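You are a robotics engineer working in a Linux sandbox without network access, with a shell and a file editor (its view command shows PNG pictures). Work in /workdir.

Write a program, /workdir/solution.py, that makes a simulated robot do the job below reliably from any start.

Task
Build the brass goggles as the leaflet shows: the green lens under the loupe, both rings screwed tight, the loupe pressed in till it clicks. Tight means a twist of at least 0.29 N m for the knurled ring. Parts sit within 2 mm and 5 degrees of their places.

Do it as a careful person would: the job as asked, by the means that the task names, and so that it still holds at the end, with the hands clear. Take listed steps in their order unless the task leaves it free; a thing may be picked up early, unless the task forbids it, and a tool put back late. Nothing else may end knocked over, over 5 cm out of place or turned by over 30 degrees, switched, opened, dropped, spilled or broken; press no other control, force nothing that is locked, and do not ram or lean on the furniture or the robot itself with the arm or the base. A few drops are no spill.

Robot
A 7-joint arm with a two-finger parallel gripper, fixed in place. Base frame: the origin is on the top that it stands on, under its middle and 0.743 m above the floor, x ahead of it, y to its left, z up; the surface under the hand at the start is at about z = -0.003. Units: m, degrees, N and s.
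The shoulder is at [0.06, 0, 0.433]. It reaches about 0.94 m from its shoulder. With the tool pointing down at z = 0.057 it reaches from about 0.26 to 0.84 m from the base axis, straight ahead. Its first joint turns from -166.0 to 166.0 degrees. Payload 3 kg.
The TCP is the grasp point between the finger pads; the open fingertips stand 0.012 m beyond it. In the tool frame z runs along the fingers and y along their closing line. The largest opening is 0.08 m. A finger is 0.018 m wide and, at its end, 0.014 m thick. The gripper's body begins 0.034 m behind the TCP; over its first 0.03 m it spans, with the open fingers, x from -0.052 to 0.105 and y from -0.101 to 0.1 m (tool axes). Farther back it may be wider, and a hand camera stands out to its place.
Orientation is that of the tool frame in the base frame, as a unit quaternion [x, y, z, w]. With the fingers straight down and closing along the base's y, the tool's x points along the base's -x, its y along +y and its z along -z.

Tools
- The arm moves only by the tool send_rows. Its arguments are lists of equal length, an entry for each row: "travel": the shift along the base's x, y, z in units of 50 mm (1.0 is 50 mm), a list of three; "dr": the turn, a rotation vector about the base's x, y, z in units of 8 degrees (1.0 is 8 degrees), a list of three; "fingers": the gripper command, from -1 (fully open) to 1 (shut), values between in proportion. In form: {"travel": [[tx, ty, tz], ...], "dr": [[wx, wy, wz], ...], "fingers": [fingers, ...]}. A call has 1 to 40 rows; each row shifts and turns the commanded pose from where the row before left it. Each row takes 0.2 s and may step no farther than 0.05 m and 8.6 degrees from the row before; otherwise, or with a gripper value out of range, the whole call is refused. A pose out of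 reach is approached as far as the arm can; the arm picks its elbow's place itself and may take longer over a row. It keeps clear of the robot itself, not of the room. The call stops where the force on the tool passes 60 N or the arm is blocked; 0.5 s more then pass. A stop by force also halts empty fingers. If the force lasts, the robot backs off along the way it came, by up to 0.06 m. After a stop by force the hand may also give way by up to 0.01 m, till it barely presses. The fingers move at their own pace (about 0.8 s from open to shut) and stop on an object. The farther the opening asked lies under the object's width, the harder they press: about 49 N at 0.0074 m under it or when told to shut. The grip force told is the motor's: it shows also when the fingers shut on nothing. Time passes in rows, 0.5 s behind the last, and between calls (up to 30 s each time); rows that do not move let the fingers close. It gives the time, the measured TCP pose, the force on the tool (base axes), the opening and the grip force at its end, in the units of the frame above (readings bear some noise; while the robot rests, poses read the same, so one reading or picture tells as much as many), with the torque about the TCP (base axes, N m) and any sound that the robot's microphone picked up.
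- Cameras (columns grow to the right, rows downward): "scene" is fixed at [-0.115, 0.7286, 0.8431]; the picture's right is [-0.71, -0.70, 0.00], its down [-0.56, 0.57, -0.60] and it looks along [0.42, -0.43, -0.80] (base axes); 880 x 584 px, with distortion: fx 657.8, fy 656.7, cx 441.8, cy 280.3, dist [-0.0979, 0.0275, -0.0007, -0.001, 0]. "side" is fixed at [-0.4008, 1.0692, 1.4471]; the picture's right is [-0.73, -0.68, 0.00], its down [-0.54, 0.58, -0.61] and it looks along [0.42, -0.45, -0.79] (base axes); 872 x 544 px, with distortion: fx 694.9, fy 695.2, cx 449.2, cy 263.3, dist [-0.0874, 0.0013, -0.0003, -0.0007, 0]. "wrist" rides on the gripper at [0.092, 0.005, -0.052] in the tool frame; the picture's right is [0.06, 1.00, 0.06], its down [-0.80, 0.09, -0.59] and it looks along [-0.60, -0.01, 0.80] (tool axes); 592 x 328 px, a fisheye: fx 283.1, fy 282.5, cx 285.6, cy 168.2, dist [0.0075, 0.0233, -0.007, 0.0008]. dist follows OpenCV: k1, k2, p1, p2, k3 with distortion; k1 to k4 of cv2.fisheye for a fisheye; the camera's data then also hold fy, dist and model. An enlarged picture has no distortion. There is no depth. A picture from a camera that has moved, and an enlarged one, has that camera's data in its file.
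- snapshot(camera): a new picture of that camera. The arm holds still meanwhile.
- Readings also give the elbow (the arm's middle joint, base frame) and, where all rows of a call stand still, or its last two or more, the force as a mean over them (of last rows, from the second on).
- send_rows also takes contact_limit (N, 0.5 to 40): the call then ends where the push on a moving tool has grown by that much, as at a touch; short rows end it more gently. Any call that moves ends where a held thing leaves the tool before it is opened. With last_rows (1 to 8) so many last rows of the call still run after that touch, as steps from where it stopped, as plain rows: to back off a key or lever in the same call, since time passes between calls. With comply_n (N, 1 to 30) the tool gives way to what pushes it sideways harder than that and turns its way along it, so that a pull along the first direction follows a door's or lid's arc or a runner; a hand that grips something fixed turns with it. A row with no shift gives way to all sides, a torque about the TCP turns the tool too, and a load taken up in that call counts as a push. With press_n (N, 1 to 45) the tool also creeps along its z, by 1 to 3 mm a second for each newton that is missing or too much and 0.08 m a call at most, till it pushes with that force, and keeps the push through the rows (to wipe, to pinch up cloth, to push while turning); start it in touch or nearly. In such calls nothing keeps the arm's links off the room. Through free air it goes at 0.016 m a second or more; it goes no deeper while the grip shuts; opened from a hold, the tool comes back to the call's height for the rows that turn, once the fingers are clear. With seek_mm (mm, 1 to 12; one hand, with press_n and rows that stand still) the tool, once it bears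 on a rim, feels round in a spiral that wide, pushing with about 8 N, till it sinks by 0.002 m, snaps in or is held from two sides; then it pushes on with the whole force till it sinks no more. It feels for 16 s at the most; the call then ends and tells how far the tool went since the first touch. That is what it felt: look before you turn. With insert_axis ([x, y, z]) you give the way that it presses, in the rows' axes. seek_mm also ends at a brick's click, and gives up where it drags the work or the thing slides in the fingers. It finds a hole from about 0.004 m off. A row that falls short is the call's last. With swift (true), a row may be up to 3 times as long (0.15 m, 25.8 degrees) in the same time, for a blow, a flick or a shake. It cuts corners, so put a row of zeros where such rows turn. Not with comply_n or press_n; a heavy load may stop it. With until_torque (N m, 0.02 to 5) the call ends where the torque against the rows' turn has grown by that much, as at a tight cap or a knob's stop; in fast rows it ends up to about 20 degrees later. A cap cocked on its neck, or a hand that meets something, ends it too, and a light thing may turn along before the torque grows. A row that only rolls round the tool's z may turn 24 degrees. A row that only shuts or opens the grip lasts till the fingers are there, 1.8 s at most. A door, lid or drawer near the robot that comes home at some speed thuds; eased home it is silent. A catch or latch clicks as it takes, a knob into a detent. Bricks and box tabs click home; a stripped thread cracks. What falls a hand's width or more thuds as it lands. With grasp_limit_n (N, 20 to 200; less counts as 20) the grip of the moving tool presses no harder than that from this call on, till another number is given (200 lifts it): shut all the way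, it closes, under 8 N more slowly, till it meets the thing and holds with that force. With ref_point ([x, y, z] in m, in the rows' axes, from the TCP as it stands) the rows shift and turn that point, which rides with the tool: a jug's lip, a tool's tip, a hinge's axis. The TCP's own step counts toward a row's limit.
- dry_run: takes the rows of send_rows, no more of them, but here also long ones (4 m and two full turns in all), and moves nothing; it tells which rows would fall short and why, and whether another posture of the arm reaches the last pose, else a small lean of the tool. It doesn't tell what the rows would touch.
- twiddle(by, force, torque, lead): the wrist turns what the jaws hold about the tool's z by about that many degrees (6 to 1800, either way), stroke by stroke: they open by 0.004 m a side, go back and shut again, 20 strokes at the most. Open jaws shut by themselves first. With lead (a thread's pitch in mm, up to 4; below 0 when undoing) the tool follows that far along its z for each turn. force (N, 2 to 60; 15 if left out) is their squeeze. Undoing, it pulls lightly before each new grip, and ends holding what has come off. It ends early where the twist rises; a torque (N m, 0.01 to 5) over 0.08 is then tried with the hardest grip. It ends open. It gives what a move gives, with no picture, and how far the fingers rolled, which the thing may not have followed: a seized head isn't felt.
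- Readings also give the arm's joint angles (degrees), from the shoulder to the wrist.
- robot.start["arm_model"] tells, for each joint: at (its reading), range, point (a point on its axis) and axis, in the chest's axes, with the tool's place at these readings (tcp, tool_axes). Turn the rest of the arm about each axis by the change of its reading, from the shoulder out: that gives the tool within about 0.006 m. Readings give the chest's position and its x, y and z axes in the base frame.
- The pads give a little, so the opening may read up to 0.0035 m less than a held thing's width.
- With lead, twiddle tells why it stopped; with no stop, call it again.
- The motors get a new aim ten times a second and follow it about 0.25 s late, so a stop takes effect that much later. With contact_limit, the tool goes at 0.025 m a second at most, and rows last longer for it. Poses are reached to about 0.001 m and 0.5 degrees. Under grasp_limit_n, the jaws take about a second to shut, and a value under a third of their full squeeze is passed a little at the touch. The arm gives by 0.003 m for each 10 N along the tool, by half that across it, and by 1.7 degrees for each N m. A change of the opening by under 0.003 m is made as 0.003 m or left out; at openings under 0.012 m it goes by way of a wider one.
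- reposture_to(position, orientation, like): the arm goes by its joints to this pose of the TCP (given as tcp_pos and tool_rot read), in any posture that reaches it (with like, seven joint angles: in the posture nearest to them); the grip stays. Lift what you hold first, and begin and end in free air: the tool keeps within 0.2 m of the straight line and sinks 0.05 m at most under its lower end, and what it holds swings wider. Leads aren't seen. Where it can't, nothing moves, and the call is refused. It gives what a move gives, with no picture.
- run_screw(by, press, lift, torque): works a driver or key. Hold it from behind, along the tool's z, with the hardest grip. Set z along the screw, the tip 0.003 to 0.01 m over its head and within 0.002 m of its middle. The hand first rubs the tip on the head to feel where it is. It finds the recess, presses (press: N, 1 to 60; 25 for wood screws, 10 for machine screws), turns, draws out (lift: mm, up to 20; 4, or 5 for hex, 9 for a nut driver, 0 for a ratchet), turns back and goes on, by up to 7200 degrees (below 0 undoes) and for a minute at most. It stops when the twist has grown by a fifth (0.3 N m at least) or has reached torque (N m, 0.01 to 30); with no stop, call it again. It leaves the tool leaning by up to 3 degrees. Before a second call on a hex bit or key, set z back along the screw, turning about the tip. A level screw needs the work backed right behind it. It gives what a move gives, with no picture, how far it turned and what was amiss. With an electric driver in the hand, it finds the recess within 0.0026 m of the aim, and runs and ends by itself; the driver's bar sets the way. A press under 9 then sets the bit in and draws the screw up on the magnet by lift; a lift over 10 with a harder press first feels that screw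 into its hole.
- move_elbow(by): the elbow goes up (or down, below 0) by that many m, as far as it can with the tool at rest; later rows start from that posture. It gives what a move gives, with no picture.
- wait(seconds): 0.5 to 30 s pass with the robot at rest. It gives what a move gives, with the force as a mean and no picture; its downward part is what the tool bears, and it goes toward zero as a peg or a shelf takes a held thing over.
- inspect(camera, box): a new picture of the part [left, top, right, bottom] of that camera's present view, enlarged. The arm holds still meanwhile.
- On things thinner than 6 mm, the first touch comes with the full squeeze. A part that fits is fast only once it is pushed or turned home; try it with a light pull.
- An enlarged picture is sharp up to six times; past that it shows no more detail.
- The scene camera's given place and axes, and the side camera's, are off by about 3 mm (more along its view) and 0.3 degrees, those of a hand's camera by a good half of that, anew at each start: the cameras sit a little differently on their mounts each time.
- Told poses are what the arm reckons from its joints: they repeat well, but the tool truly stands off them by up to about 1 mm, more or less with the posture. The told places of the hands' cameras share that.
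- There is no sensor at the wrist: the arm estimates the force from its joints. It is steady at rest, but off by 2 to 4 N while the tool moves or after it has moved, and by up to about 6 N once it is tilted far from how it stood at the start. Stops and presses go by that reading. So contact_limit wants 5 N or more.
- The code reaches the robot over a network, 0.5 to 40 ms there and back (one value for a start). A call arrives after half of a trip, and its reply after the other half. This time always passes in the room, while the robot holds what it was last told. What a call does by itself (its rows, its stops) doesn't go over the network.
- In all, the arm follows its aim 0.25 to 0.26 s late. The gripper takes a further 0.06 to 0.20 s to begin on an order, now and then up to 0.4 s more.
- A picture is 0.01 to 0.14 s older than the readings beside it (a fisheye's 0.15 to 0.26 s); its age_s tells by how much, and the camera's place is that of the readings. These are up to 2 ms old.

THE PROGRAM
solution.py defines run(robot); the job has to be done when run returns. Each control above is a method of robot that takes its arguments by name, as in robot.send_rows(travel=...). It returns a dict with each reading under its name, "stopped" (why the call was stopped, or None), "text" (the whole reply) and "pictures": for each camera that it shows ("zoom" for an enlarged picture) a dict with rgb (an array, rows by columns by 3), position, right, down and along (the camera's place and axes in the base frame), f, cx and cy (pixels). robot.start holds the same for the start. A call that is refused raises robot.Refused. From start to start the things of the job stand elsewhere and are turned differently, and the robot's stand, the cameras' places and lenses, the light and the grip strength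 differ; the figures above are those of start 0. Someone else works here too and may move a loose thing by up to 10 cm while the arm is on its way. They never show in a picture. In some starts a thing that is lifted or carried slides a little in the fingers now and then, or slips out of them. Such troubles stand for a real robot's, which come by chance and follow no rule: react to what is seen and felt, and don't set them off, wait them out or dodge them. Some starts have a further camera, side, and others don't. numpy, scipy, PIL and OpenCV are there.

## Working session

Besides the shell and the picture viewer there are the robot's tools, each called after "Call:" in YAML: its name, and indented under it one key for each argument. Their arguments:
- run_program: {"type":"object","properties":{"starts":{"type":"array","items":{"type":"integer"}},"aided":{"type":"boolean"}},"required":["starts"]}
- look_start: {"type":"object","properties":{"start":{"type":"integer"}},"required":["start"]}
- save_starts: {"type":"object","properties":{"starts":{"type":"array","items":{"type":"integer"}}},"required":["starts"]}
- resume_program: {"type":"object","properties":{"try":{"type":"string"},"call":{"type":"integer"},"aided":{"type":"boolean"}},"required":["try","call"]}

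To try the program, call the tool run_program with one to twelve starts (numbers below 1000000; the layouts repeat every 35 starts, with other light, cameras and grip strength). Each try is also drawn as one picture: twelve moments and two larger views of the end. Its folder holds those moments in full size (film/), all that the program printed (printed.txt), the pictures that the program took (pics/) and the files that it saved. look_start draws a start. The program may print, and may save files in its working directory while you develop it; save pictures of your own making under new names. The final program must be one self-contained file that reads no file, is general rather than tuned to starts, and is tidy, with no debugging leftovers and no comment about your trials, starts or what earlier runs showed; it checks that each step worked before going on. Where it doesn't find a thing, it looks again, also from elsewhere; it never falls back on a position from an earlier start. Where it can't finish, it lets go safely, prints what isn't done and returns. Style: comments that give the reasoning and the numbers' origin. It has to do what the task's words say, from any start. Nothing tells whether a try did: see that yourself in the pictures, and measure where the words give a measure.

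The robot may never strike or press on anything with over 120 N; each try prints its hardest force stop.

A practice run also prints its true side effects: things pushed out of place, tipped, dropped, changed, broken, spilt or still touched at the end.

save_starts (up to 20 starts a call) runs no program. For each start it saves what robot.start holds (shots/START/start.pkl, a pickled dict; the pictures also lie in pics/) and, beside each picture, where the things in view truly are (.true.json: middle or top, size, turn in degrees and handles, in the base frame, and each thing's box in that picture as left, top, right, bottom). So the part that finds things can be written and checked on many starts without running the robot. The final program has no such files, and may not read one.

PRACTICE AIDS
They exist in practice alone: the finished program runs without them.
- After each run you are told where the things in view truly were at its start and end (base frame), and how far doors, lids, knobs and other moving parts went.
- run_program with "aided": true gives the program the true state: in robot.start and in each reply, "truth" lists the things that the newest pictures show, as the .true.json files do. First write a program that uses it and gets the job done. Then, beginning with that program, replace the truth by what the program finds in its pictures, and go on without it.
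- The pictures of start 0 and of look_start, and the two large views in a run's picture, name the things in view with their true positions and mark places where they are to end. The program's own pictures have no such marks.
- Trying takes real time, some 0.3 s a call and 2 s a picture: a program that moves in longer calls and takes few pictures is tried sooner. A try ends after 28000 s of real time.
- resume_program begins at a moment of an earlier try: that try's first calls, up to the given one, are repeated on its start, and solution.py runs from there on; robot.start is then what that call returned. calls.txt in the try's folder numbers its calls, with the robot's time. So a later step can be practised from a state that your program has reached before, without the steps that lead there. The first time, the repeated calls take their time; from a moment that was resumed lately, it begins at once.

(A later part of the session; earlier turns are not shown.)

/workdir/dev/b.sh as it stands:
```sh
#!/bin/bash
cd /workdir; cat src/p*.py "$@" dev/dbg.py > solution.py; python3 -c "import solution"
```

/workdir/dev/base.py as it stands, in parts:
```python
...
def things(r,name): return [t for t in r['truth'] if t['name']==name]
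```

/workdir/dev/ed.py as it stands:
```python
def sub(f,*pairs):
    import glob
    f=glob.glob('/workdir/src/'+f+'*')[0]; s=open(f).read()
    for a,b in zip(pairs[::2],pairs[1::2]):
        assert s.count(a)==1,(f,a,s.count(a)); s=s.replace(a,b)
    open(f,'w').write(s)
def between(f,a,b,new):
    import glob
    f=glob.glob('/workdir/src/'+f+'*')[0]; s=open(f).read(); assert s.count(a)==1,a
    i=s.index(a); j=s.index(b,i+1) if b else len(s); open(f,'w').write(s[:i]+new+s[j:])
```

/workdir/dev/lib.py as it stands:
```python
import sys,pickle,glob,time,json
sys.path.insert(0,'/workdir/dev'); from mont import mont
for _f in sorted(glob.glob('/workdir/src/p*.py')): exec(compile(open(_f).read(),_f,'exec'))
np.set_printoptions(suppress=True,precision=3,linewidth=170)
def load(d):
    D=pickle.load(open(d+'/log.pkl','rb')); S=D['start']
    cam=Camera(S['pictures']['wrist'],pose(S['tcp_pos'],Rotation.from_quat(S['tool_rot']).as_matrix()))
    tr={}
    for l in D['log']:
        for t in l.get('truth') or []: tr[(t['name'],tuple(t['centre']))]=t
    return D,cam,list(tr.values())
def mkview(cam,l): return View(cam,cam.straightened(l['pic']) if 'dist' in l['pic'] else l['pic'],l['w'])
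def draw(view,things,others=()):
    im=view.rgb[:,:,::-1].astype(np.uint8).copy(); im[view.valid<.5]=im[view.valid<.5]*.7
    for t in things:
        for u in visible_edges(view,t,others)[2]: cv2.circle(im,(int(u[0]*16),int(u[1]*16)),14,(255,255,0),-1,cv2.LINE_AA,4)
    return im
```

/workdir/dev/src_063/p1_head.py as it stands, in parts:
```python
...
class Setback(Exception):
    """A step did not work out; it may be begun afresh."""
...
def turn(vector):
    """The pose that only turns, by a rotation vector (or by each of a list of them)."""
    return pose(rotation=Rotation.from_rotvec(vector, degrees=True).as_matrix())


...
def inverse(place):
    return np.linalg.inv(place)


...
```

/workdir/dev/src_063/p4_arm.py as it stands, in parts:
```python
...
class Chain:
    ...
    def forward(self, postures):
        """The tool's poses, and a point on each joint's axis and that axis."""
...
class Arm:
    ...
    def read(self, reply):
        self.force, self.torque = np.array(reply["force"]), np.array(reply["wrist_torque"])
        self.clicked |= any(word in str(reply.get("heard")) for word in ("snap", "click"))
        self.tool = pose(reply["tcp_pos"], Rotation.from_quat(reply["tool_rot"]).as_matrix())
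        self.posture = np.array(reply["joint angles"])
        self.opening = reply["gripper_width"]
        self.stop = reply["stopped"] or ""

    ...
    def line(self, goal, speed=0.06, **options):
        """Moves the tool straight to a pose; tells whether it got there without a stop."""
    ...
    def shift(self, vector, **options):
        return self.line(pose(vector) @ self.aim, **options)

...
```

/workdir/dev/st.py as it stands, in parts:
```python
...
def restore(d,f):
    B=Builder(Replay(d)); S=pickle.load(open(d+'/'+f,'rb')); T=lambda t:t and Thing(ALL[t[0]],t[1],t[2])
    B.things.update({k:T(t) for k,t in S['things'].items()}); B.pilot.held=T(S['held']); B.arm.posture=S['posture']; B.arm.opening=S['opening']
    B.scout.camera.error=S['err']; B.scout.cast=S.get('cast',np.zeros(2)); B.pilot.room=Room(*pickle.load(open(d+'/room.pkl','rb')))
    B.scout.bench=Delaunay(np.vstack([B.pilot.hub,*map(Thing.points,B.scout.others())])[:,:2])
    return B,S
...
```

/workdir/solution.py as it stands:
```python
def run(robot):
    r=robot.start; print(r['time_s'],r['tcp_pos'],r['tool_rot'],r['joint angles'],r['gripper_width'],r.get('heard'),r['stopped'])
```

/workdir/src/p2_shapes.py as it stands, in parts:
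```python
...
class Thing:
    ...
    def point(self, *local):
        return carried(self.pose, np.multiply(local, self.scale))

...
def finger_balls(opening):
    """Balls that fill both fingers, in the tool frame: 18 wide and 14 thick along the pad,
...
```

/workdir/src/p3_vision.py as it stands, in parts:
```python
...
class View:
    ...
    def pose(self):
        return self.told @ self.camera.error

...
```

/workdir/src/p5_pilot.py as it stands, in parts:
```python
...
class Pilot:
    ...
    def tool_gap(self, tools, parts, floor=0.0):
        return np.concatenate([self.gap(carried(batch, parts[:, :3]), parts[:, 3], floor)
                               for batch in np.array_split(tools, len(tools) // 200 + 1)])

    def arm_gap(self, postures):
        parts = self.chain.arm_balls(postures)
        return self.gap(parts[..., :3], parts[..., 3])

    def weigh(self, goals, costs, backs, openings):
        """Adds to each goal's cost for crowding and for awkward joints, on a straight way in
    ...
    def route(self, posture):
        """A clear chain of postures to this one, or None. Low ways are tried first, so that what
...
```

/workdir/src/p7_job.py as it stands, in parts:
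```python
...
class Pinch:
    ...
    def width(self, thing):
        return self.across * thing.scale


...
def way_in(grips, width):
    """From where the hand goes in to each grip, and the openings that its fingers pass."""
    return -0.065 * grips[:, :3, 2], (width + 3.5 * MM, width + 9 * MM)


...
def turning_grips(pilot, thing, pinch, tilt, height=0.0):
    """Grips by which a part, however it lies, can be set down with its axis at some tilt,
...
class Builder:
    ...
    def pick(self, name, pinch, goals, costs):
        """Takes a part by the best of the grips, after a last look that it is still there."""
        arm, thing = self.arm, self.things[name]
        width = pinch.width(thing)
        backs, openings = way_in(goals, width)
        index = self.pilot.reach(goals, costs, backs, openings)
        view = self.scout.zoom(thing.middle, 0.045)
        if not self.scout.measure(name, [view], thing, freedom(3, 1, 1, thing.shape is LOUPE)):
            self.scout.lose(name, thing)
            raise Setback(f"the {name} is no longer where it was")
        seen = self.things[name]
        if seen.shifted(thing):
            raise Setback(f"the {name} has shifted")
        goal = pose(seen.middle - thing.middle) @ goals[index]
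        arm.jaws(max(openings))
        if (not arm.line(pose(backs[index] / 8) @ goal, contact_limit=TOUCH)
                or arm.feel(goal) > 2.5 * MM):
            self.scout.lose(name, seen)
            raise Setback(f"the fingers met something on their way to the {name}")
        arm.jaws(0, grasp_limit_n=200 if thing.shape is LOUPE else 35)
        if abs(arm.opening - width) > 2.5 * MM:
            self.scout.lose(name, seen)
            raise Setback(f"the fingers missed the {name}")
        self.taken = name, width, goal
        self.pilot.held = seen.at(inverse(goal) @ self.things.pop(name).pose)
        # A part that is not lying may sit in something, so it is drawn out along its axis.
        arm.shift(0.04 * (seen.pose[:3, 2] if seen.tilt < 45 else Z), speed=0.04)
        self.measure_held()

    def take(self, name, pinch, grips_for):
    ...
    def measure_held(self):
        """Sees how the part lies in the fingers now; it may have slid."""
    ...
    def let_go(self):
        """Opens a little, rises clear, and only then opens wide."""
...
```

```bash
cd /workdir && rm -rf dev/src_082 && cp -r src dev/src_082 && python3 - <<'E'
import sys; sys.path.insert(0,'dev')
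from ed import *
sub('p7','''        # A part that is not lying may sit in something, so it is drawn out along its axis.
        arm.shift(0.04 * (seen.pose[:3, 2] if seen.tilt < 45 else Z), speed=0.04)
        self.measure_held()
''','''        self.lift(seen)
        self.measure_held()

    def lift(self, thing):
        """A part that is not lying may sit in something, so it is drawn out along its axis. The
        loupe is first righted about its peg, which wedges in a socket as long as it leans."""
        arm, axis = self.arm, thing.pose[:3, 2] if thing.tilt < 45 else Z
        if thing.shape is LOUPE and thing.tilt < 45:
            peg = pose(thing.point(*PEG.centre))
            arm.line(peg @ turn(np.degrees(np.cross(axis, Z))) @ inverse(peg) @ arm.aim, 0.01)
            axis = Z
        # A stop takes effect about 20 N late, which still keeps under the arm's own at 60.
        if not arm.shift(0.04 * axis, speed=0.025, contact_limit=25):
            self.let_go()
            raise Setback(f"the {self.taken[0]} does not come free")
''')
E
cat dev/x2.py; cat dev/dbg.py
```

```text
_steps=Builder.steps
Builder.steps=lambda self:[s for i,s in enumerate(_steps(self)) if i in (0,7,8)]

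# ---- development only -------------------------------------------------------------
import sys, pickle, time, traceback, os
np.set_printoptions(suppress=True,precision=1,linewidth=220)
class DBG: out=None; fits=[]; n=0; rec=[]; t0=time.time(); calls=0; weigh=None; pilot=None; cam=None
def log(*a):
    if DBG.out: print('%4d %3d'%(time.time()-DBG.t0,DBG.calls),*a,file=DBG.out,flush=True)
for _s,_n in ((RED_LENS,'red lens'),(GREEN_LENS,'green lens'),(GUARD,'lens guard'),(RING,'knurled ring'),(LOUPE,'loupe'),(FRAME,'goggle frame'),(JIG,'jig'),(STAND,'loupe stand'),(PLATE.shape,'plate'),(PAD,'pad')): _s.name=_n
def _draw(view,things,others=()):
    im=view.rgb[:,:,::-1].astype(np.uint8).copy()
    for t in things:
        for u in visible_edges(view,t,others)[2]: cv2.circle(im,(int(u[0]*16),int(u[1]*16)),14,(255,255,0),-1,cv2.LINE_AA,4)
    return im
def tstr(t): return '%s %s tilt%.1f yaw%.1f'%(t.shape.name,t.pose[:3,3]/MM,angle_between(t.pose[:3,2],Z),bearing(t.pose[:3,0]))
_fit=fit
def fit(views,guess,spread,others=(),*a,**k):
    share,t=_fit(views,guess,spread,others,*a,**k); DBG.n+=1; DBG.best=max(getattr(DBG,'best',0),share)
    log('FIT#%d %.2f'%(DBG.n,share),tstr(t),'d',(t.middle-guess.middle)/MM,'r',turn_between(guess.pose,t.pose),'s%.3f'%t.size)
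    for i,v in enumerate(views): cv2.imwrite('f%03d_%d.jpg'%(DBG.n,i),_draw(v,[t],others),[1,85])
    return share,t
_meas=Scout.measure
def _m(self,name,*a,**k):
    DBG.best=0; r=_meas(self,name,*a,**k); log('MEAS',bool(r),'%.2f'%DBG.best,name); return r
Scout.measure=_m
_pl=plausible
def plausible(*a):
    r=_pl(*a)
    if not r: log('IMPLAUSIBLE',tstr(a[1]))
    return r
_cal=calibrate
def calibrate(camera,*a):
    share,t=_cal(camera,*a); log('CAL %.2f'%share,tstr(t),'s%.4f'%t.size,camera.error[:3,3]/MM,10*turn_between(pose(),camera.error)); return share,t
_search=search
def search(views,plan,shape,*a,**k):
    G=_search(views,plan,shape,*a,**k); log('SEARCH',shape.name,' '.join('%.2f%s'%(s,(g.middle/MM).astype(int)) for s,g in G[:4]))
    t=getattr(plan,'tint',None)
    if t is not None: cv2.imwrite('plan%d.jpg'%DBG.calls,(np.exp(np.dstack([-t[...,1],0*t[...,0],t[...,0]]))*110).clip(0,255).astype(np.uint8))
    return G
_room=Room.__init__
def _r(self,hub,level,cloud,*a):
    _room(self,hub,level,cloud,*a); self.heights=(self.field==0).sum(0)*self.CELL; im=cv2.applyColorMap((np.sqrt(self.heights.clip(0)/.35)*255).clip(0,255).astype(np.uint8),cv2.COLORMAP_TURBO)
    for t in (DBG.pilot.things.values() if DBG.pilot else ()):
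        ij=((carried(t.pose,t.shape.edges[:,:3]*t.scale)-self.corner)/self.CELL).round().astype(int); im[ij[:,0],ij[:,1]]=255
    cv2.imwrite('room.png',im); pickle.dump((hub,level,cloud,*a),open('room.pkl','wb')); log('ROOM',len(cloud))
Room.__init__=_r
_weigh=Pilot.weigh
def _w(self,goals,*a,**k):
    DBG.pilot=self; DBG.weigh=(goals,*a); t=time.time(); r=_weigh(self,goals,*a,**k); c=r[0]; i=c.argmin()
    if len(goals)>1: log('weigh %d ok %d best %.1f tilt %.0f q'%(len(goals),np.isfinite(c).sum(),c[i],angle_between(goals[i,:3,2],-Z)),r[1][i].astype(int),'%.1fs'%(time.time()-t))
    return r
Pilot.weigh=_w
def _state():
    p=DBG.pilot; f=lambda t:t and (t.shape.name,t.pose,t.size)
    return dict(things={k:f(t) for k,t in p.things.items()},held=f(p.held),posture=p.arm.posture,opening=p.arm.opening,err=DBG.cam.error,cast=DBG.scout.cast,weigh=DBG.weigh)
def _sb(self,*a):
    Exception.__init__(self,*a)
    if DBG.pilot and DBG.pilot.things: log('SETBACK',*a); pickle.dump(_state(),open('sb%d.pkl'%DBG.calls,'wb'))
def _wrapstep(n):
    g=getattr(Builder,n)
    def f(self,*a):
        DBG.cam=self.scout.camera; DBG.scout=self.scout; DBG.pilot=self.pilot; log('STEP',n,*a); pickle.dump(_state(),open('st%d.pkl'%DBG.calls,'wb')); return g(self,*a)
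    setattr(Builder,n,f)
for _n in('survey','mount','screw_on','stand_loupe','fit_loupe','withdraw','lay_out','make_room','put_down','drag'): _wrapstep(_n)
_lies=Builder.lies_at
def _l(self,name,seat,within):
    r=_lies(self,name,seat,within); off=self.things['frame'].local(self.things[name].pose[:3,3])-seat
    if length(off)<15: log('AT',name,r,off,'tilt%.1f'%angle_between(self.things[name].pose[:3,2],Z))
    return r
Builder.lies_at=_l
Setback.__init__=_sb
_rec=Builder.recover
def _rc(self):
    e=sys.exc_info()[1]
    if not isinstance(e,Setback): log('BUG',traceback.format_exc())
    return _rec(self)
Builder.recover=_rc
_ti=Builder.tighten
def _t(self,*a):
    r=_ti(self,*a); log('TWIST %.2f'%r); return r
Builder.tighten=_t
class Proxy:
    def __init__(s,r): s.r=r; s.start=r.start; s.Refused=r.Refused
    def __getattr__(s,name):
        def f(**k):
            try: r=getattr(s.r,name)(**k)
            except s.Refused as e: log('REFUSED',name,e); pickle.dump((name,k,str(e)),DBG.rec); raise
            DBG.calls+=1; pickle.dump((name,k,dict(r,pictures={a:dict(p,rgb=cv2.imencode('.png',p['rgb'])[1]) for a,p in (r.get('pictures') or {}).items()})),DBG.rec); DBG.rec.flush()
            if name in('send_rows','twiddle','reposture_to') and (name!='reposture_to' or r['stopped'] or DBG.pilot.held):
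                extra={a:b for a,b in r.items() if a not in('text','pictures','truth','tcp_pos','tool_rot','force','wrist_torque','gripper_width','finger_force','joint angles','elbow','chest position','chest axes','time_s','mean force') and b is not None and not a.startswith(('joints al','stopped in'))}
                log(name[:4],'t%.0f'%r['time_s'],('%s r%.0f'%(np.sum(k['travel'],0)*50,np.sum(k['dr'],0)[2]*8)) if 'travel' in k else '',{a:b for a,b in k.items() if np.isscalar(b)} or '','p',np.array(r['tcp_pos'])/MM,'F',r['force'],'Tz',r['wrist_torque'][2],'w%.1f/%.0f'%(r['gripper_width']/MM,r['finger_force']),('heard\': \''+extra.pop('heard')+"'" if 'heard' in extra else ''),str(extra).replace('the force on the tool changed by as much as was asked','TOUCH').split('; the commanded')[0][:150] if extra else '')
            return r
        return f
_run=run
def run(robot):
    DBG.out=open('out.txt','w'); DBG.rec=open('rec.pkl','wb'); pickle.dump(dict(start=robot.start,rec=[]),DBG.rec)
    try: _run(Proxy(robot))
    except Exception: log(traceback.format_exc()); print('CRASH')
    log('END rss',__import__('resource').getrusage(0).ru_maxrss//1024,'cpu %d'%time.process_time())
```

```bash
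cd /workdir && sed -i 's/(0,7,8)/(0,8,10,11)/' dev/x2.py && dev/b.sh dev/x2.py
```

```text
(no output)
```

Call:
run_program:
  starts: [411,381,370,401,398,380,369,378]

```text
start 411: the program ran to its end; ended at 314 s after 170 calls; force stops 0; side effects: none; picture: runs/106_start411/film.png
truly, at the start (base frame, m): red lens middle [0.18, 0.697, -0.001], turned 110.0 degrees; lens guard middle [0.39, -0.011, -0.003], turned 19.0 degrees; green lens middle [0.168, 0.303, -0.001], turned -64.0 degrees; lens guard middle [0.233, 0.059, -0.003], turned 117.0 degrees; knurled ring middle [0.38, 0.238, 0.001], turned 126.0 degrees; knurled ring middle [0.384, 0.423, 0.001], turned -152.0 degrees; clip-on loupe middle [0.282, 0.084, 0.002], turned -119.0 degrees; goggle frame middle [0.28, 0.367, 0.016], turned -87.0 degrees
truly, at the end (base frame, m): red lens middle [0.18, 0.697, -0.001], turned 110.0 degrees; lens guard middle [0.39, -0.011, -0.003], turned 19.0 degrees; green lens middle [0.168, 0.303, -0.001], turned -64.0 degrees; lens guard middle [0.233, 0.059, -0.003], turned 117.0 degrees; knurled ring middle [0.38, 0.238, 0.001], turned 126.0 degrees; knurled ring middle [0.384, 0.423, 0.001], turned -152.0 degrees; clip-on loupe middle [0.289, 0.32, 0.036], turned -87.0 degrees; goggle frame middle [0.28, 0.366, 0.016], turned -87.0 degrees; leaflet middle [0.575, 0.384, 0.128], turned -87.0 degrees
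The goggles are built.

start 381: the program ran to its end; ended at 235 s after 112 calls; force stops 0; side effects: none; picture: runs/106_start381/film.png
truly, at the start (base frame, m): red lens middle [0.527, 0.239, 0.004], turned 102.0 degrees; lens guard middle [0.184, -0.045, 0.001], turned 36.0 degrees; green lens middle [0.61, 0.116, 0.004], turned -62.0 degrees; lens guard middle [0.527, 0.019, 0.001], turned 97.0 degrees; knurled ring middle [0.418, 0.316, 0.006], turned -159.0 degrees; knurled ring middle [0.712, 0.108, 0.006], turned 99.0 degrees; clip-on loupe middle [0.238, -0.21, 0.006], turned -18.0 degrees; goggle frame middle [0.437, 0.089, 0.022], turned -133.0 degrees; offcut box middle [0.767, 0.433, 0.025], turned 157.0 degrees
truly, at the end (base frame, m): red lens middle [0.527, 0.239, 0.004], turned 102.0 degrees; lens guard middle [0.184, -0.045, 0.001], turned 36.0 degrees; green lens middle [0.61, 0.116, 0.004], turned -62.0 degrees; lens guard middle [0.527, 0.019, 0.001], turned 97.0 degrees; knurled ring middle [0.418, 0.316, 0.006], turned -159.0 degrees; knurled ring middle [0.712, 0.108, 0.006], turned 99.0 degrees; clip-on loupe middle [0.238, -0.21, 0.006], turned -18.0 degrees; rivet box middle [0.113, -0.308, 0.023], turned -39.0 degrees; gold filament spool middle [0.365, -0.451, 0.026], turned -158.0 degrees; leaflet middle [0.584, -0.163, 0.12], turned -130.0 degrees; goggle frame middle [0.437, 0.089, 0.022], turned -133.0 degrees
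Stopped because the hand finds no room there. Not done: stand the loupe up; click the loupe in; take the hand away

start 370: the program ran to its end; ended at 322 s after 175 calls; force stops 0; side effects: none; picture: runs/106_start370/film.png
truly, at the start (base frame, m): red lens middle [0.255, 0.613, 0.005], turned 125.0 degrees; lens guard middle [0.172, 0.735, 0.003], turned -99.0 degrees; green lens middle [0.295, 0.1, 0.005], turned 98.0 degrees; lens guard middle [0.374, 0.296, 0.003], turned -159.0 degrees; knurled ring middle [0.383, 0.734, 0.007], turned -15.0 degrees; knurled ring middle [0.297, 0.204, 0.007], turned 85.0 degrees; clip-on loupe middle [0.466, 0.213, 0.007], turned 95.0 degrees; leaflet middle [0.631, 0.451, 0.121], turned -89.0 degrees; gold filament spool middle [0.619, 0.056, 0.03], turned -83.0 degrees; goggle frame middle [0.337, 0.48, 0.023], turned -91.0 degrees; rivet box middle [0.37, -0.061, 0.02], turned -4.0 degrees
truly, at the end (base frame, m): red lens middle [0.255, 0.613, 0.005], turned 125.0 degrees; lens guard middle [0.172, 0.735, 0.003], turned -99.0 degrees; green lens middle [0.295, 0.1, 0.005], turned 98.0 degrees; lens guard middle [0.374, 0.296, 0.003], turned -159.0 degrees; knurled ring middle [0.383, 0.734, 0.007], turned -15.0 degrees; knurled ring middle [0.297, 0.204, 0.007], turned 85.0 degrees; clip-on loupe middle [0.343, 0.432, 0.044], turned -91.0 degrees; goggle frame middle [0.337, 0.481, 0.023], turned -91.0 degrees; leaflet middle [0.631, 0.451, 0.121], turned -89.0 degrees
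The goggles are built.

start 401: the program ran to its end; ended at 402 s after 216 calls; force stops 0; side effects: none; picture: runs/106_start401/film.png
truly, at the start (base frame, m): red lens middle [0.267, -0.323, 0.008], turned -163.0 degrees; lens guard middle [0.186, -0.102, 0.006], turned 66.0 degrees; green lens middle [0.157, -0.196, 0.008], turned -50.0 degrees; lens guard middle [0.374, -0.123, 0.006], turned -30.0 degrees; knurled ring middle [0.297, 0.138, 0.01], turned -48.0 degrees; knurled ring middle [0.373, -0.483, 0.01], turned -82.0 degrees; clip-on loupe middle [0.189, -0.437, 0.011], turned -108.0 degrees; leaflet middle [0.554, -0.053, 0.125], turned -87.0 degrees; goggle frame middle [0.282, -0.091, 0.027], turned -93.0 degrees; dye box middle [0.612, 0.357, 0.047], turned -105.0 degrees
truly, at the end (base frame, m): red lens middle [0.267, -0.323, 0.008], turned -163.0 degrees; lens guard middle [0.186, -0.102, 0.006], turned 66.0 degrees; green lens middle [0.157, -0.196, 0.008], turned -50.0 degrees; lens guard middle [0.374, -0.123, 0.006], turned -30.0 degrees; knurled ring middle [0.297, 0.138, 0.01], turned -48.0 degrees; knurled ring middle [0.373, -0.483, 0.01], turned -82.0 degrees; clip-on loupe middle [0.286, -0.142, 0.049], turned -93.0 degrees; leaflet middle [0.554, -0.053, 0.125], turned -87.0 degrees; goggle frame middle [0.281, -0.091, 0.027], turned -93.0 degrees
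The goggles are built.

start 398: the program ran to its end; ended at 323 s after 171 calls; force stops 0; side effects: none; picture: runs/106_start398/film.png
truly, at the start (base frame, m): red lens middle [0.398, 0.539, 0.005], turned 161.0 degrees; lens guard middle [0.278, 0.725, 0.003], turned -25.0 degrees; green lens middle [0.412, 0.329, 0.005], turned -9.0 degrees; lens guard middle [0.218, 0.424, 0.003], turned 110.0 degrees; knurled ring middle [0.351, 0.213, 0.007], turned -60.0 degrees; knurled ring middle [0.364, 0.645, 0.007], turned 137.0 degrees; clip-on loupe middle [0.23, 0.323, 0.008], turned -123.0 degrees; gold filament spool middle [0.618, -0.045, 0.027], turned -140.0 degrees; rivet box middle [0.349, -0.127, 0.022], turned -10.0 degrees
truly, at the end (base frame, m): red lens middle [0.398, 0.539, 0.005], turned 161.0 degrees; lens guard middle [0.278, 0.725, 0.003], turned -25.0 degrees; green lens middle [0.412, 0.329, 0.005], turned -9.0 degrees; lens guard middle [0.218, 0.424, 0.003], turned 110.0 degrees; knurled ring middle [0.351, 0.213, 0.007], turned -60.0 degrees; knurled ring middle [0.364, 0.645, 0.007], turned 137.0 degrees; clip-on loupe middle [0.36, 0.353, 0.041], turned -95.0 degrees; goggle frame middle [0.357, 0.397, 0.021], turned -94.0 degrees; leaflet middle [0.645, 0.437, 0.141], turned -92.0 degrees
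The goggles are built.

start 380: the program ran to its end; ended at 316 s after 165 calls; force stops 0; side effects: none; picture: runs/106_start380/film.png
truly, at the start (base frame, m): red lens middle [0.129, 0.532, 0.001], turned 48.0 degrees; lens guard middle [0.146, 0.311, -0.001], turned -90.0 degrees; green lens middle [0.35, 0.409, 0.001], turned 174.0 degrees; lens guard middle [0.251, 0.271, -0.001], turned -87.0 degrees; knurled ring middle [0.263, 0.731, 0.003], turned -82.0 degrees; knurled ring middle [0.164, 0.384, 0.003], turned 81.0 degrees; clip-on loupe middle [0.314, 0.27, 0.004], turned -152.0 degrees; goggle frame middle [0.279, 0.426, 0.017], turned -93.0 degrees
truly, at the end (base frame, m): red lens middle [0.129, 0.532, 0.001], turned 48.0 degrees; lens guard middle [0.146, 0.311, -0.001], turned -90.0 degrees; green lens middle [0.35, 0.409, 0.001], turned 174.0 degrees; lens guard middle [0.251, 0.271, -0.001], turned -87.0 degrees; knurled ring middle [0.263, 0.731, 0.003], turned -82.0 degrees; knurled ring middle [0.164, 0.384, 0.003], turned 81.0 degrees; clip-on loupe middle [0.282, 0.38, 0.037], turned -93.0 degrees; goggle frame middle [0.279, 0.425, 0.017], turned -93.0 degrees; leaflet middle [0.548, 0.411, 0.131], turned -96.0 degrees
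The goggles are built.

start 369: the program ran to its end; ended at 452 s after 237 calls; force stops 0; side effects: none; picture: runs/106_start369/film.png
truly, at the start (base frame, m): red lens middle [0.315, 0.257, -0.001], turned 53.0 degrees; lens guard middle [0.187, 0.382, -0.003], turned -168.0 degrees; green lens middle [0.129, 0.596, -0.001], turned 108.0 degrees; lens guard middle [0.421, 0.378, -0.003], turned 31.0 degrees; knurled ring middle [0.319, 0.749, 0.001], turned 101.0 degrees; knurled ring middle [0.318, 0.148, 0.001], turned 115.0 degrees; clip-on loupe middle [0.394, 0.213, 0.009], turned 81.0 degrees; goggle frame middle [0.291, 0.45, 0.016], turned -88.0 degrees
truly, at the end (base frame, m): red lens middle [0.315, 0.257, -0.001], turned 53.0 degrees; lens guard middle [0.187, 0.382, -0.003], turned -168.0 degrees; green lens middle [0.129, 0.596, -0.001], turned 108.0 degrees; lens guard middle [0.421, 0.378, -0.003], turned 31.0 degrees; knurled ring middle [0.319, 0.749, 0.001], turned 101.0 degrees; knurled ring middle [0.318, 0.148, 0.001], turned 115.0 degrees; clip-on loupe middle [0.299, 0.403, 0.037], turned -89.0 degrees; goggle frame middle [0.291, 0.45, 0.016], turned -89.0 degrees; leaflet middle [0.573, 0.54, 0.116], turned -87.0 degrees
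The goggles are built.

start 378: the program ran to its end; ended at 717 s after 397 calls; force stops 0; side effects: none; picture: runs/106_start378/film.png
truly, at the start (base frame, m): red lens middle [0.19, 0.477, 0.007], turned -145.0 degrees; lens guard middle [0.194, 0.366, 0.005], turned -49.0 degrees; green lens middle [0.263, 0.223, 0.007], turned 102.0 degrees; lens guard middle [0.368, 0.408, 0.005], turned -23.0 degrees; knurled ring middle [0.335, 0.751, 0.009], turned -115.0 degrees; knurled ring middle [0.367, 0.588, 0.009], turned 40.0 degrees; clip-on loupe middle [0.34, 0.022, 0.01], turned -72.0 degrees; leaflet middle [0.586, 0.435, 0.139], turned -91.0 degrees; goggle frame middle [0.299, 0.423, 0.024], turned -92.0 degrees; gold filament spool middle [0.573, -0.008, 0.031], turned 107.0 degrees
truly, at the end (base frame, m): red lens middle [0.19, 0.477, 0.007], turned -145.0 degrees; lens guard middle [0.194, 0.366, 0.005], turned -49.0 degrees; green lens middle [0.263, 0.223, 0.007], turned 102.0 degrees; lens guard middle [0.368, 0.408, 0.005], turned -23.0 degrees; knurled ring middle [0.335, 0.751, 0.009], turned -115.0 degrees; knurled ring middle [0.367, 0.588, 0.009], turned 40.0 degrees; clip-on loupe middle [0.303, 0.375, 0.045], turned -92.0 degrees; goggle frame middle [0.298, 0.423, 0.024], turned -92.0 degrees; leaflet middle [0.586, 0.435, 0.139], turned -91.0 degrees
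The goggles are built.
```

```bash
cd /workdir; for s in 411 370 401 398 380 369 378; do echo == $s; grep -B2 "contact_limit': 25" runs/106_start$s/out.txt | tail -3 | cut -c1-170; grep -c SETBACK runs/106_start$s/out.txt; done; grep -n "STEP\|SETBACK\|weigh\|BUG\|REFUSED" runs/106_start381/out.txt | tail -50 | cut -c1-150
```

```text
== 411
 678 142 send t275 [0. 0. 0.] r0 {'grasp_limit_n': 200} p [379.7  85.1  57.1] F [1.9, 0.2, 1.9] Tz 0.22 w11.5/64  
 679 143 send t276 [ 0.5  0.6 -0. ] r-0  p [380.2  85.6  57.1] F [0.6, -0.4, 1.6] Tz 0.23 w11.5/65  
 680 144 send t278 [ 0.  0. 40.] r0 {'contact_limit': 25} p [380.   85.3  97.3] F [2.0, 0.3, -0.8] Tz 0.07 w11.5/64  
0
== 370
 703 145 send t286 [0. 0. 0.] r0 {'grasp_limit_n': 200} p [418.2 186.9  63.4] F [1.5, -0.2, 3.1] Tz 0.06 w12.2/60  
 704 146 send t287 [-3.5 -2.6 -0. ] r-0  p [415.1 184.1  63.1] F [2.3, 0.6, 1.2] Tz 0.08 w12.2/60  
 706 147 send t289 [ 0.  0. 40.] r0 {'contact_limit': 25} p [414.5 184.  102.6] F [1.7, -0.8, -0.7] Tz -0.11 w12.2/60  
0
== 401
 756 189 send t366 [0. 0. 0.] r0 {'grasp_limit_n': 200} p [ 343.3 -383.6   66.2] F [-0.6, -0.6, 1.4] Tz 0.17 w13.8/67  
 756 190 send t367 [ 0.6 -0.2  0. ] r0  p [ 344.3 -383.6   66.2] F [-2.9, -1.2, 0.2] Tz 0.05 w13.8/67  
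 758 191 send t369 [ 0.  0. 40.] r0 {'contact_limit': 25} p [ 344.3 -383.7  106.1] F [-1.6, 0.2, 0.2] Tz -0.15 w13.7/67  
1
== 398
 704 142 send t285 [0. 0. 0.] r0 {'grasp_limit_n': 200} p [417.3  99.8  60.7] F [0.0, 0.2, 0.8] Tz 0.19 w11.2/35  
 705 143 send t286 [ 3.8  3.  -0. ] r-0  p [421.3 102.8  59.9] F [-1.1, 1.4, -2.0] Tz 0.3 w11.2/35  
 707 144 send t289 [ 0.  0. 40.] r0 {'contact_limit': 25} p [421.2 103.1 100. ] F [1.0, 0.0, -1.7] Tz 0.29 w11.2/35  
0
== 380
 686 138 send t280 [0. 0. 0.] r0 {'grasp_limit_n': 200} p [344.6 129.2  56.3] F [-0.7, 1.6, 0.4] Tz 0.04 w11.2/37  
 687 139 send t281 [ 3.6  3.3 -0. ] r-0  p [348.5 132.4  56.1] F [-1.3, 1.2, 0.4] Tz -0.12 w11.2/37  
 689 140 send t283 [ 0.  0. 40.] r0 {'contact_limit': 25} p [348.4 132.4  96.2] F [1.4, 1.2, -1.3] Tz -0.05 w11.2/37  
0
== 369
 829 187 send t392 [0. 0. 0.] r0 {'grasp_limit_n': 200} p [389.5 170.2  55.6] F [-3.3, -0.7, -0.1] Tz 0.24 w11.8/45  
 830 188 send t393 [-3.7 -4.4  0.7] r0  p [386.2 165.8  56.6] F [-1.7, 1.4, 0.8] Tz 0.14 w11.8/46  
 832 189 send t395 [ 0.  0. 40.] r0 {'contact_limit': 25} p [385.9 165.9  96. ] F [-3.7, -0.9, 0.6] Tz 0.27 w11.8/46  
1
== 378
 987 344 send t658 [0. 0. 0.] r0 {'grasp_limit_n': 200} p [373.7 130.9  64. ] F [1.6, -1.0, 1.1] Tz -0.08 w11.9/62  
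 988 345 send t659 [-3.6 -3.1 -0. ] r0  p [370.5 128.1  63.6] F [0.4, 0.9, 0.6] Tz 0.14 w11.9/62  
 991 346 send t661 [ 0.  0. 40.] r0 {'contact_limit': 25} p [370.  128.  103.4] F [0.1, 0.1, 0.2] Tz 0.01 w11.9/62  
9
71: 394 103 STEP lay_out loupe
72: 396 103 weigh 37 ok 2 best 15.5 tilt 41 q [-41  32   1 141 -22  46 -36] 0.1s
73: 399 103 SETBACK the hand finds no room there
74: 401 103 SETBACK the hand finds no room there
75: 405 103 weigh 15 ok 0 best inf tilt 112 q [0 0 0 0 0 0 0] 0.1s
76: 405 103 SETBACK the hand finds no room there
77: 405 103 SETBACK the hand finds no room there
78: 405 103 SETBACK the hand finds no room there
79: 405 103 SETBACK the hand finds no room there
80: 405 103 STEP drag loupe
81: 406 103 weigh 1440 ok 2 best 13.6 tilt 0 q [-47  32  11 144 120  -7 -23] 1.2s
82: 410 103 SETBACK the hand finds no room there
85: 416 106 STEP stand_loupe
86: 424 106 weigh 28 ok 15 best 7.5 tilt 12 q [ 26  36 -43 154  65  22  99] 0.7s
87: 425 106 weigh 28 ok 26 best 3.7 tilt 12 q [ 13  33 -23 148 127   0 -45] 0.7s
88: 426 106 weigh 28 ok 19 best 4.0 tilt 12 q [  -9   23  -13  155  131   13 -154] 0.7s
89: 426 106 weigh 28 ok 5 best 4.3 tilt 12 q [-75  39  36 137 140 -22  82] 0.5s
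90: 426 106 weigh 28 ok 0 best inf tilt 112 q [0 0 0 0 0 0 0] 0.0s
91: 426 106 SETBACK the hand finds no room there
92: 426 106 STEP lay_out loupe
93: 434 106 weigh 37 ok 2 best 15.6 tilt 41 q [-41  32   1 141 -22  46 -36] 0.5s
94: 440 106 SETBACK the hand finds no room there
95: 443 106 SETBACK the hand finds no room there
96: 448 106 weigh 15 ok 0 best inf tilt 112 q [0 0 0 0 0 0 0] 0.0s
97: 448 106 SETBACK the hand finds no room there
98: 448 106 SETBACK the hand finds no room there
99: 448 106 SETBACK the hand finds no room there
100: 449 106 SETBACK the hand finds no room there
101: 449 106 STEP drag loupe
102: 450 106 weigh 1440 ok 2 best 13.2 tilt 0 q [-47  32  11 144 120  -7 -23] 1.2s
103: 457 106 SETBACK the hand finds no room there
106: 463 109 STEP stand_loupe
107: 471 109 weigh 28 ok 15 best 7.5 tilt 12 q [ 26  36 -43 154  65  22  99] 0.7s
108: 472 109 weigh 28 ok 26 best 3.7 tilt 12 q [ 13  33 -23 148 127   0 -45] 0.9s
109: 473 109 weigh 28 ok 19 best 4.0 tilt 12 q [  -9   23  -13  155  131   13 -154] 0.9s
110: 474 109 weigh 28 ok 5 best 4.3 tilt 12 q [-75  39  36 137 140 -22  82] 0.7s
111: 474 109 weigh 28 ok 0 best inf tilt 112 q [0 0 0 0 0 0 0] 0.1s
112: 474 109 SETBACK the hand finds no room there
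113: 474 109 STEP lay_out loupe
114: 482 109 weigh 37 ok 2 best 16.6 tilt 41 q [-41  32   1 141 -22  46 -36] 0.7s
115: 490 109 SETBACK the hand finds no room there
116: 495 109 SETBACK the hand finds no room there
117: 501 109 weigh 15 ok 0 best inf tilt 112 q [0 0 0 0 0 0 0] 0.0s
118: 501 109 SETBACK the hand finds no room there
119: 501 109 SETBACK the hand finds no room there
120: 501 109 SETBACK the hand finds no room there
121: 501 109 SETBACK the hand finds no room there
122: 501 109 STEP drag loupe
123: 502 109 weigh 1440 ok 2 best 14.7 tilt 0 q [-47  32  11 144 120  -7 -23] 1.1s
124: 510 109 SETBACK the hand finds no room there
```

```bash
cd /workdir && sed -n 20,72p runs/106_start381/out.txt | cut -c1-170; sed -n 82,85p runs/106_start381/out.txt | cut -c1-170; echo; grep "STEP\|SETBACK\|BUG" runs/106_start378/out.txt | cut -c1-120; grep "SETBACK" runs/106_start{401,369}/out.txt
```

```text
 194  81 FIT#7 0.76 goggle frame [434.5  90.   -3.8] tilt0.3 yaw-133.3 d [-0.4 -0.9 -0. ] r [-0.2 -0.2  0. ] s1.030
 199  81 FIT#8 0.73 goggle frame [433.8  91.4  -3.9] tilt0.1 yaw-133.4 d [-0.9  0.4 -0.2] r [-0.1  0.1 -0. ] s1.030
 199  81 CAL 0.76 goggle frame [434.6  90.9  -4. ] tilt0.0 yaw-133.2 s1.0300 [0.  0.2 1.4] [ 1.2  1.5 -0.6]
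 209  81 SEARCH loupe stand 0.80[ 296 -178   15] 0.52[ 296 -178   13] 0.27[ 296 -178   19] 0.24[ 363 -473   20]
 210  81 weigh 288 ok 160 best 0.8 tilt 5 q [ 18  28 -34 158  80  16 100] 1.6s
 225  84 weigh 288 ok 155 best 1.0 tilt 5 q [ 11  27 -28 154 111  12 -94] 2.6s
 231  87 weigh 288 ok 160 best 2.2 tilt 20 q [  -9   23  -26  156   83   30 -176] 2.6s
 238  90 FIT#9 0.88 loupe stand [ 298.4 -178.9   -4.2] tilt0.1 yaw-133.2 d [ 1.4 -0.6  0.5] r [0.1 0.  0.8] s1.030
 238  90 MEAS True 0.88 stand
 243  90 SEARCH green lens 0.86[606 114   2]
 248  90 SEARCH red lens 0.89[526 237   4]
 259  90 SEARCH knurled ring 0.97[419 315   6] 0.85[710 107   6] 0.67[696 101  19] 0.52[ 286 -478   26]
 268  90 SEARCH knurled ring 0.85[710 107   6] 0.67[696 102  20] 0.52[ 286 -479   25] 0.39[ 370 -466   27]
 276  90 SEARCH lens guard 0.82[523  18   4] 0.70[183 -45   4] 0.54[ 300 -473   24] 0.43[820 136  16]
 282  90 SEARCH lens guard 0.70[182 -45   3] 0.53[ 301 -479   23] 0.47[922 356  21] 0.43[819 136  17]
 312  90 SEARCH loupe 0.41[ 254 -201    6] 0.29[933 351  22] 0.28[958  71  21] 0.28[ 437 -486   27]
 315  90 weigh 288 ok 160 best 0.5 tilt 5 q [  -9   25  -18  157  103   13 -175] 2.4s
 326  93 weigh 288 ok 160 best 0.9 tilt 5 q [-12  28 -13 151 125   2 -59] 1.8s
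 330  96 weigh 288 ok 160 best 1.8 tilt 5 q [-53  31  19 146 123 -14  35] 1.7s
 334  99 FIT#10 0.75 loupe [ 263.  -234.6   -1.1] tilt68.2 yaw-173.8 d [2.1 0.5 6. ] r [-13.2 -14.2   0.7] s1.030
 335  99 MEAS True 0.75 loupe
 354  99 ROOM 20895
 354  99 STEP stand_loupe
 362  99 weigh 28 ok 15 best 7.1 tilt 12 q [ 26  36 -43 154  65  22  99] 0.7s
 363  99 weigh 28 ok 26 best 3.4 tilt 12 q [ 13  33 -23 148 127   0 -45] 0.9s
 364  99 weigh 28 ok 19 best 3.8 tilt 12 q [  -9   23  -13  155  131   13 -154] 0.7s
 364  99 weigh 28 ok 5 best 4.5 tilt 12 q [-75  39  36 137 140 -22  82] 0.5s
 364  99 weigh 28 ok 0 best inf tilt 112 q [0 0 0 0 0 0 0] 0.0s
 364  99 SETBACK the hand finds no room there
 364  99 STEP lay_out loupe
 369  99 weigh 37 ok 2 best 13.6 tilt 41 q [-41  32   1 141 -22  46 -36] 0.1s
 373  99 SETBACK the hand finds no room there
 373  99 SETBACK the hand finds no room there
 375  99 weigh 15 ok 0 best inf tilt 112 q [0 0 0 0 0 0 0] 0.0s
 375  99 SETBACK the hand finds no room there
 375  99 SETBACK the hand finds no room there
 375  99 SETBACK the hand finds no room there
 375  99 SETBACK the hand finds no room there
 375  99 STEP drag loupe
 376  99 weigh 1440 ok 2 best 11.5 tilt 0 q [-47  32  11 144 120  -7 -23] 0.7s
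 379  99 SETBACK the hand finds no room there
 387 101 send t188 [0. 0. 0.] r0  p [ 248.4 -202.3   88.5] F [-1.0, -0.8, -2.7] Tz -0.07 w80.0/0  
 388 102 send t189 [ 0.  0. 50.] r-0  p [ 248.5 -201.8  138.3] F [-0.6, -0.3, -2.8] Tz -0.08 w80.0/0  
 388 103 send t190 [0. 0. 0.] r0  p [ 248.5 -201.8  138. ] F [-0.6, -1.0, -2.9] Tz -0.08 w80.0/0  
 388 103 STEP stand_loupe
 393 103 weigh 28 ok 15 best 7.5 tilt 12 q [ 26  36 -43 154  65  22  99] 0.2s
 394 103 weigh 28 ok 26 best 3.7 tilt 12 q [ 13  33 -23 148 127   0 -45] 0.2s
 394 103 weigh 28 ok 19 best 4.0 tilt 12 q [  -9   23  -13  155  131   13 -154] 0.2s
 394 103 weigh 28 ok 5 best 4.3 tilt 12 q [-75  39  36 137 140 -22  82] 0.1s
 394 103 weigh 28 ok 0 best inf tilt 112 q [0 0 0 0 0 0 0] 0.0s
 394 103 SETBACK the hand finds no room there
 394 103 STEP lay_out loupe
 396 103 weigh 37 ok 2 best 15.5 tilt 41 q [-41  32   1 141 -22  46 -36] 0.1s
 410 103 SETBACK the hand finds no room there
 416 105 send t204 [0. 0. 0.] r0  p [ 248.5 -201.8  138. ] F [-0.6, -0.9, -3.0] Tz -0.06 w80.0/0  
 416 106 send t204 [0. 0. 0.] r0  p [ 248.5 -201.8  138. ] F [-0.6, -0.9, -3.0] Tz -0.06 w80.0/0  
 416 106 STEP stand_loupe

   1   1 STEP survey
 331  90 STEP stand_loupe
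 335  90 SETBACK the hand finds no room there
 335  90 STEP lay_out loupe
 366 103 STEP put_down 90
 441 141 SETBACK the part slipped out of the fingers
 443 144 STEP stand_loupe
 504 169 SETBACK the hand finds no room there
 504 169 STEP lay_out loupe
 504 169 SETBACK the hand finds no room there
 507 169 SETBACK the hand finds no room there
 523 169 SETBACK the hand finds no room there
 546 181 STEP put_down 120
 657 223 SETBACK the hand finds no room there
 663 224 SETBACK the hand finds no room there
 667 228 STEP stand_loupe
 783 259 SETBACK the hand finds no room there
 783 259 STEP lay_out loupe
 801 269 STEP put_down 90
 878 328 STEP fit_loupe
 878 328 STEP stand_loupe
1039 394 STEP withdraw
runs/106_start401/out.txt: 372 103 SETBACK the hand finds no room there
runs/106_start369/out.txt: 563 103 SETBACK the hand finds no room there
```

View /workdir/runs/106_start381/film.png

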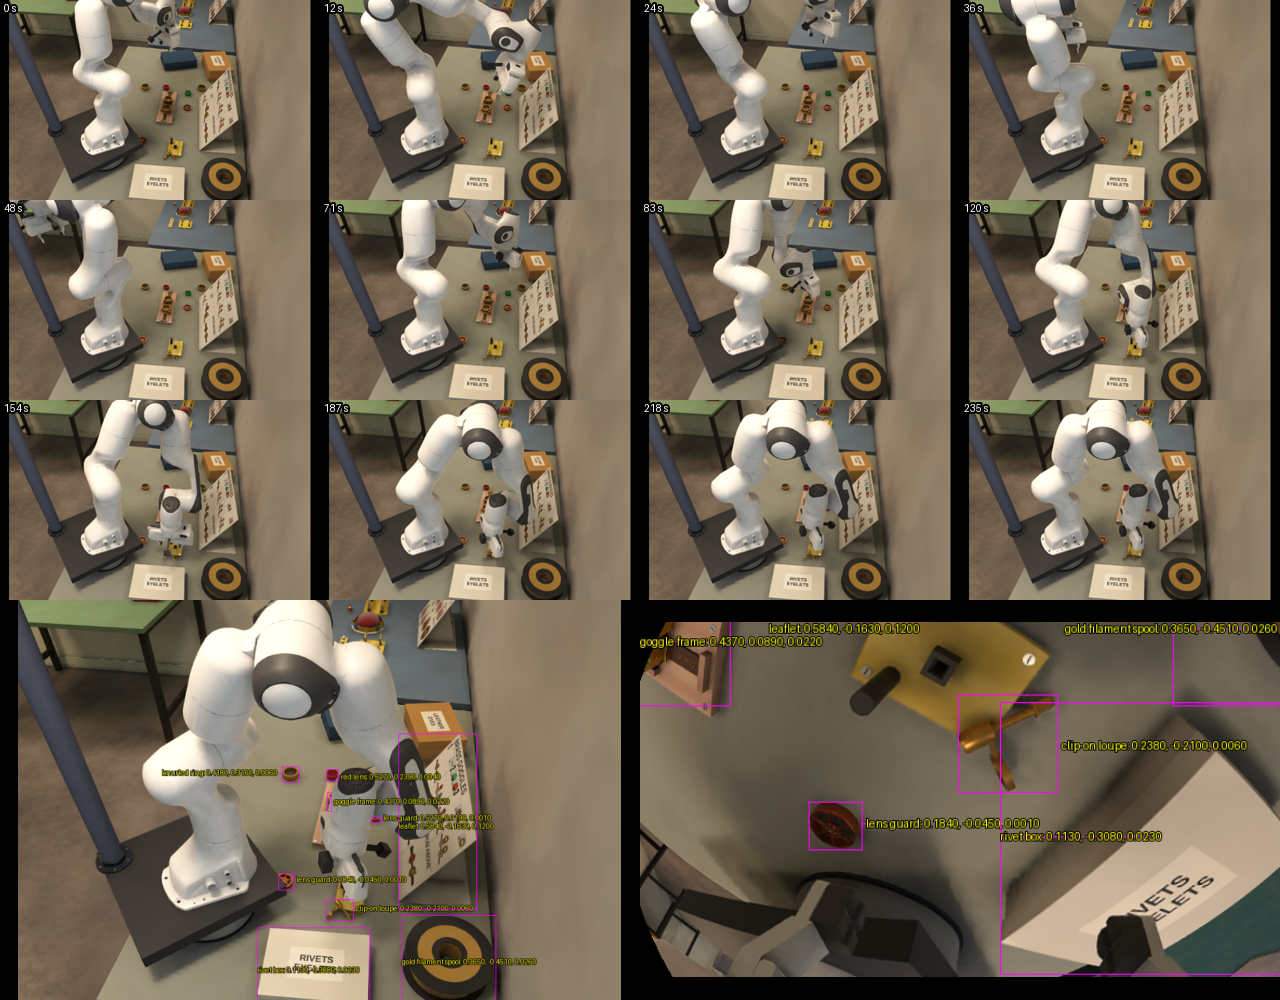

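```bash
cd /workdir && cat dev/st.py; sed -n 30,52p src/p6_scout.py
```

```text
exec(open('/workdir/dev/lib.py').read())
ALL={s.name:s for s in (FRAME,JIG,STAND,LOUPE,RING,GUARD,RED_LENS,GREEN_LENS)}
def record(d):
    f=open(d+'/rec.pkl','rb'); D=pickle.load(f)
    with contextlib.suppress(EOFError):
        while True: D['rec'].append(pickle.load(f))
    return D
def decoded(r):
    r=dict(r)
    if r.get('pictures'): r['pictures']={k:dict(p,rgb=cv2.imdecode(p['rgb'],1) if p['rgb'].ndim<3 else p['rgb']) for k,p in r['pictures'].items()}
    return r
class Refused(Exception): pass
class Done(BaseException): pass
class Replay:
    Refused=Refused
    def __init__(s,d,stop=10**9): D=record(d); s.start=D['start']; s.rec=D['rec']; s.i=0; s.stop=stop
    def __getattr__(s,name):
        def f(**k):
            if s.i>=min(s.stop,len(s.rec)): raise Done('end')
            n,a,r=s.rec[s.i]
            if n!=name:
                if name=='reposture_to': return decoded(s.rec[s.i-1][2])
                while s.rec[s.i][0]=='reposture_to': s.i+=1
                n,a,r=s.rec[s.i]
                if n!=name: raise Done(f'diverged at {s.i} {n} {name}')
            s.i+=1
            if isinstance(r,str): raise Refused(r)
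            return decoded(r)
        return f
def restore(d,f):
    B=Builder(Replay(d)); S=pickle.load(open(d+'/'+f,'rb')); T=lambda t:t and Thing(ALL[t[0]],t[1],t[2])
    B.things.update({k:T(t) for k,t in S['things'].items()}); B.pilot.held=T(S['held']); B.arm.posture=S['posture']; B.arm.opening=S['opening']
    B.scout.camera.error=S['err']; B.scout.cast=S.get('cast',np.zeros(2)); B.pilot.room=Room(*pickle.load(open(d+'/room.pkl','rb')))
    B.scout.bench=Delaunay(np.vstack([B.pilot.hub,*map(Thing.points,B.scout.others())])[:,:2])
    return B,S
def views_at(B,first,last):
    rec=[r for r in B.arm.robot.rec if not isinstance(r[2],str)]; V=[]; c=B.scout.camera
    for n,a,r in rec[first-1:last]:
        if n=='inspect': V.append(View(c,decoded(r)['pictures']['zoom'],r.get('gripper_width',w)))
        elif n=='snapshot': V.append(View(c,c.straightened(decoded(r)['pictures']['wrist']),r.get('gripper_width',w)))
        else: w=r['gripper_width']
    return V
def cast_of(d):
    import os
    B,S=restore(d,'st%d.pkl'%sorted(int(os.path.basename(f)[2:-4]) for f in glob.glob(d+'/st*.pkl'))[1])
    rec=[r for r in B.arm.robot.rec if not isinstance(r[2],str)]
    return ColourPlan(B.scout.on_bench(B.pilot.hub),REACH,views_at(B,2,[i for i,r in enumerate(rec) if r[0]=='inspect'][0])).cast
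        self.arm.rest()
        box = self.camera.box(self.arm.tool, point, radius)
        picture = self.arm.robot.inspect(camera="wrist", box=box)["pictures"]["zoom"]
        return View(self.camera, picture, self.arm.opening)

    def viewpoints(self, point, distance, count):
        """Stops at so many places, well apart, from which the camera has a point in sight. The
        line of sight is 30 degrees off the fingers' direction, where they hide nothing."""
        heading, lean, farther = grid(np.arange(0, 360, 15), (-20, -5, 10, 25), (1, 1.25, 1.6))
        focus = self.camera.mount[:3, 3] + np.outer(distance * farther, carried(turn(-30 * Y), Z))
        goals = pose(point) @ pointing_down(heading, lean) @ pose(-focus)
        sights = (goals @ self.camera.mount)[:, :3, 3] - point
        costs = (lean / 20) ** 2 + 6 * (farther - 1)
        for _ in range(count):
            index = self.pilot.reach(goals, costs)
            yield
            costs = costs + 10 * unease(angle_between(sights, sights[index]), 70)

    def close_views(self, point, radius, count):
        return [self.zoom(point, radius)
                for _ in self.viewpoints(point, max(0.145, 2.5 * radius), count)]

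    def sweep(self):
```

```bash
cd /workdir && cat > dev/r1.py <<'E'
exec(open('/workdir/dev/st.py').read())
d='/workdir/runs/106_start381'
B,S=restore(d,'sb106.pkl'); p=B.pilot
np.set_printoptions(suppress=True,precision=0,linewidth=200)
def parts(q):
    q=np.atleast_2d(q); t=p.chain.forward(q)[0]
    return np.array([p.tool_gap(t,p.hand,.02),p.tool_gap(t,finger_balls(p.arm.opening),.02),p.arm_gap(q)])/MM
w=S['weigh']; c,Q=p.weigh(*w); print(np.sort(c)[:3])
for i in np.argsort(c)[:2]:
    q=Q[i]; print('from',p.arm.posture,'to',q, p.chain.forward(q[None])[0][0,:3,3]/MM, p.route(q))
    print(parts(np.linspace(p.arm.posture,q,25)))
th=B.things['loupe']; g,c=turning_grips(p,th,FACES,90); c,Q=p.weigh(g,c,*way_in(g,FACES.width(th)))
for i in np.argsort(c)[:2]:
    q=Q[i]; print('to',q, p.chain.forward(q[None])[0][0,:3,3]/MM, p.route(q))
    print(parts(np.linspace(p.arm.posture,q,25)))
E
python3 dev/r1.py
```

```text
Traceback (most recent call last):
  File "/workdir/dev/r1.py", line 1, in <module>
    exec(open('/workdir/dev/st.py').read())
    ~~~~^^^^^^^^^^^^^^^^^^^^^^^^^^^^^^^^^^^
  File "<string>", line 2, in <module>
AttributeError: 'Shape' object has no attribute 'name'
```

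```bash
cd /workdir && python3 -c "
import cv2
im=cv2.imread('runs/106_start381/room.png'); print(im.shape)
cv2.imwrite('my/m.png',cv2.resize(im[110:290,50:250],None,fx=4,fy=4,interpolation=0))"
```

```text
(300, 300, 3)
```

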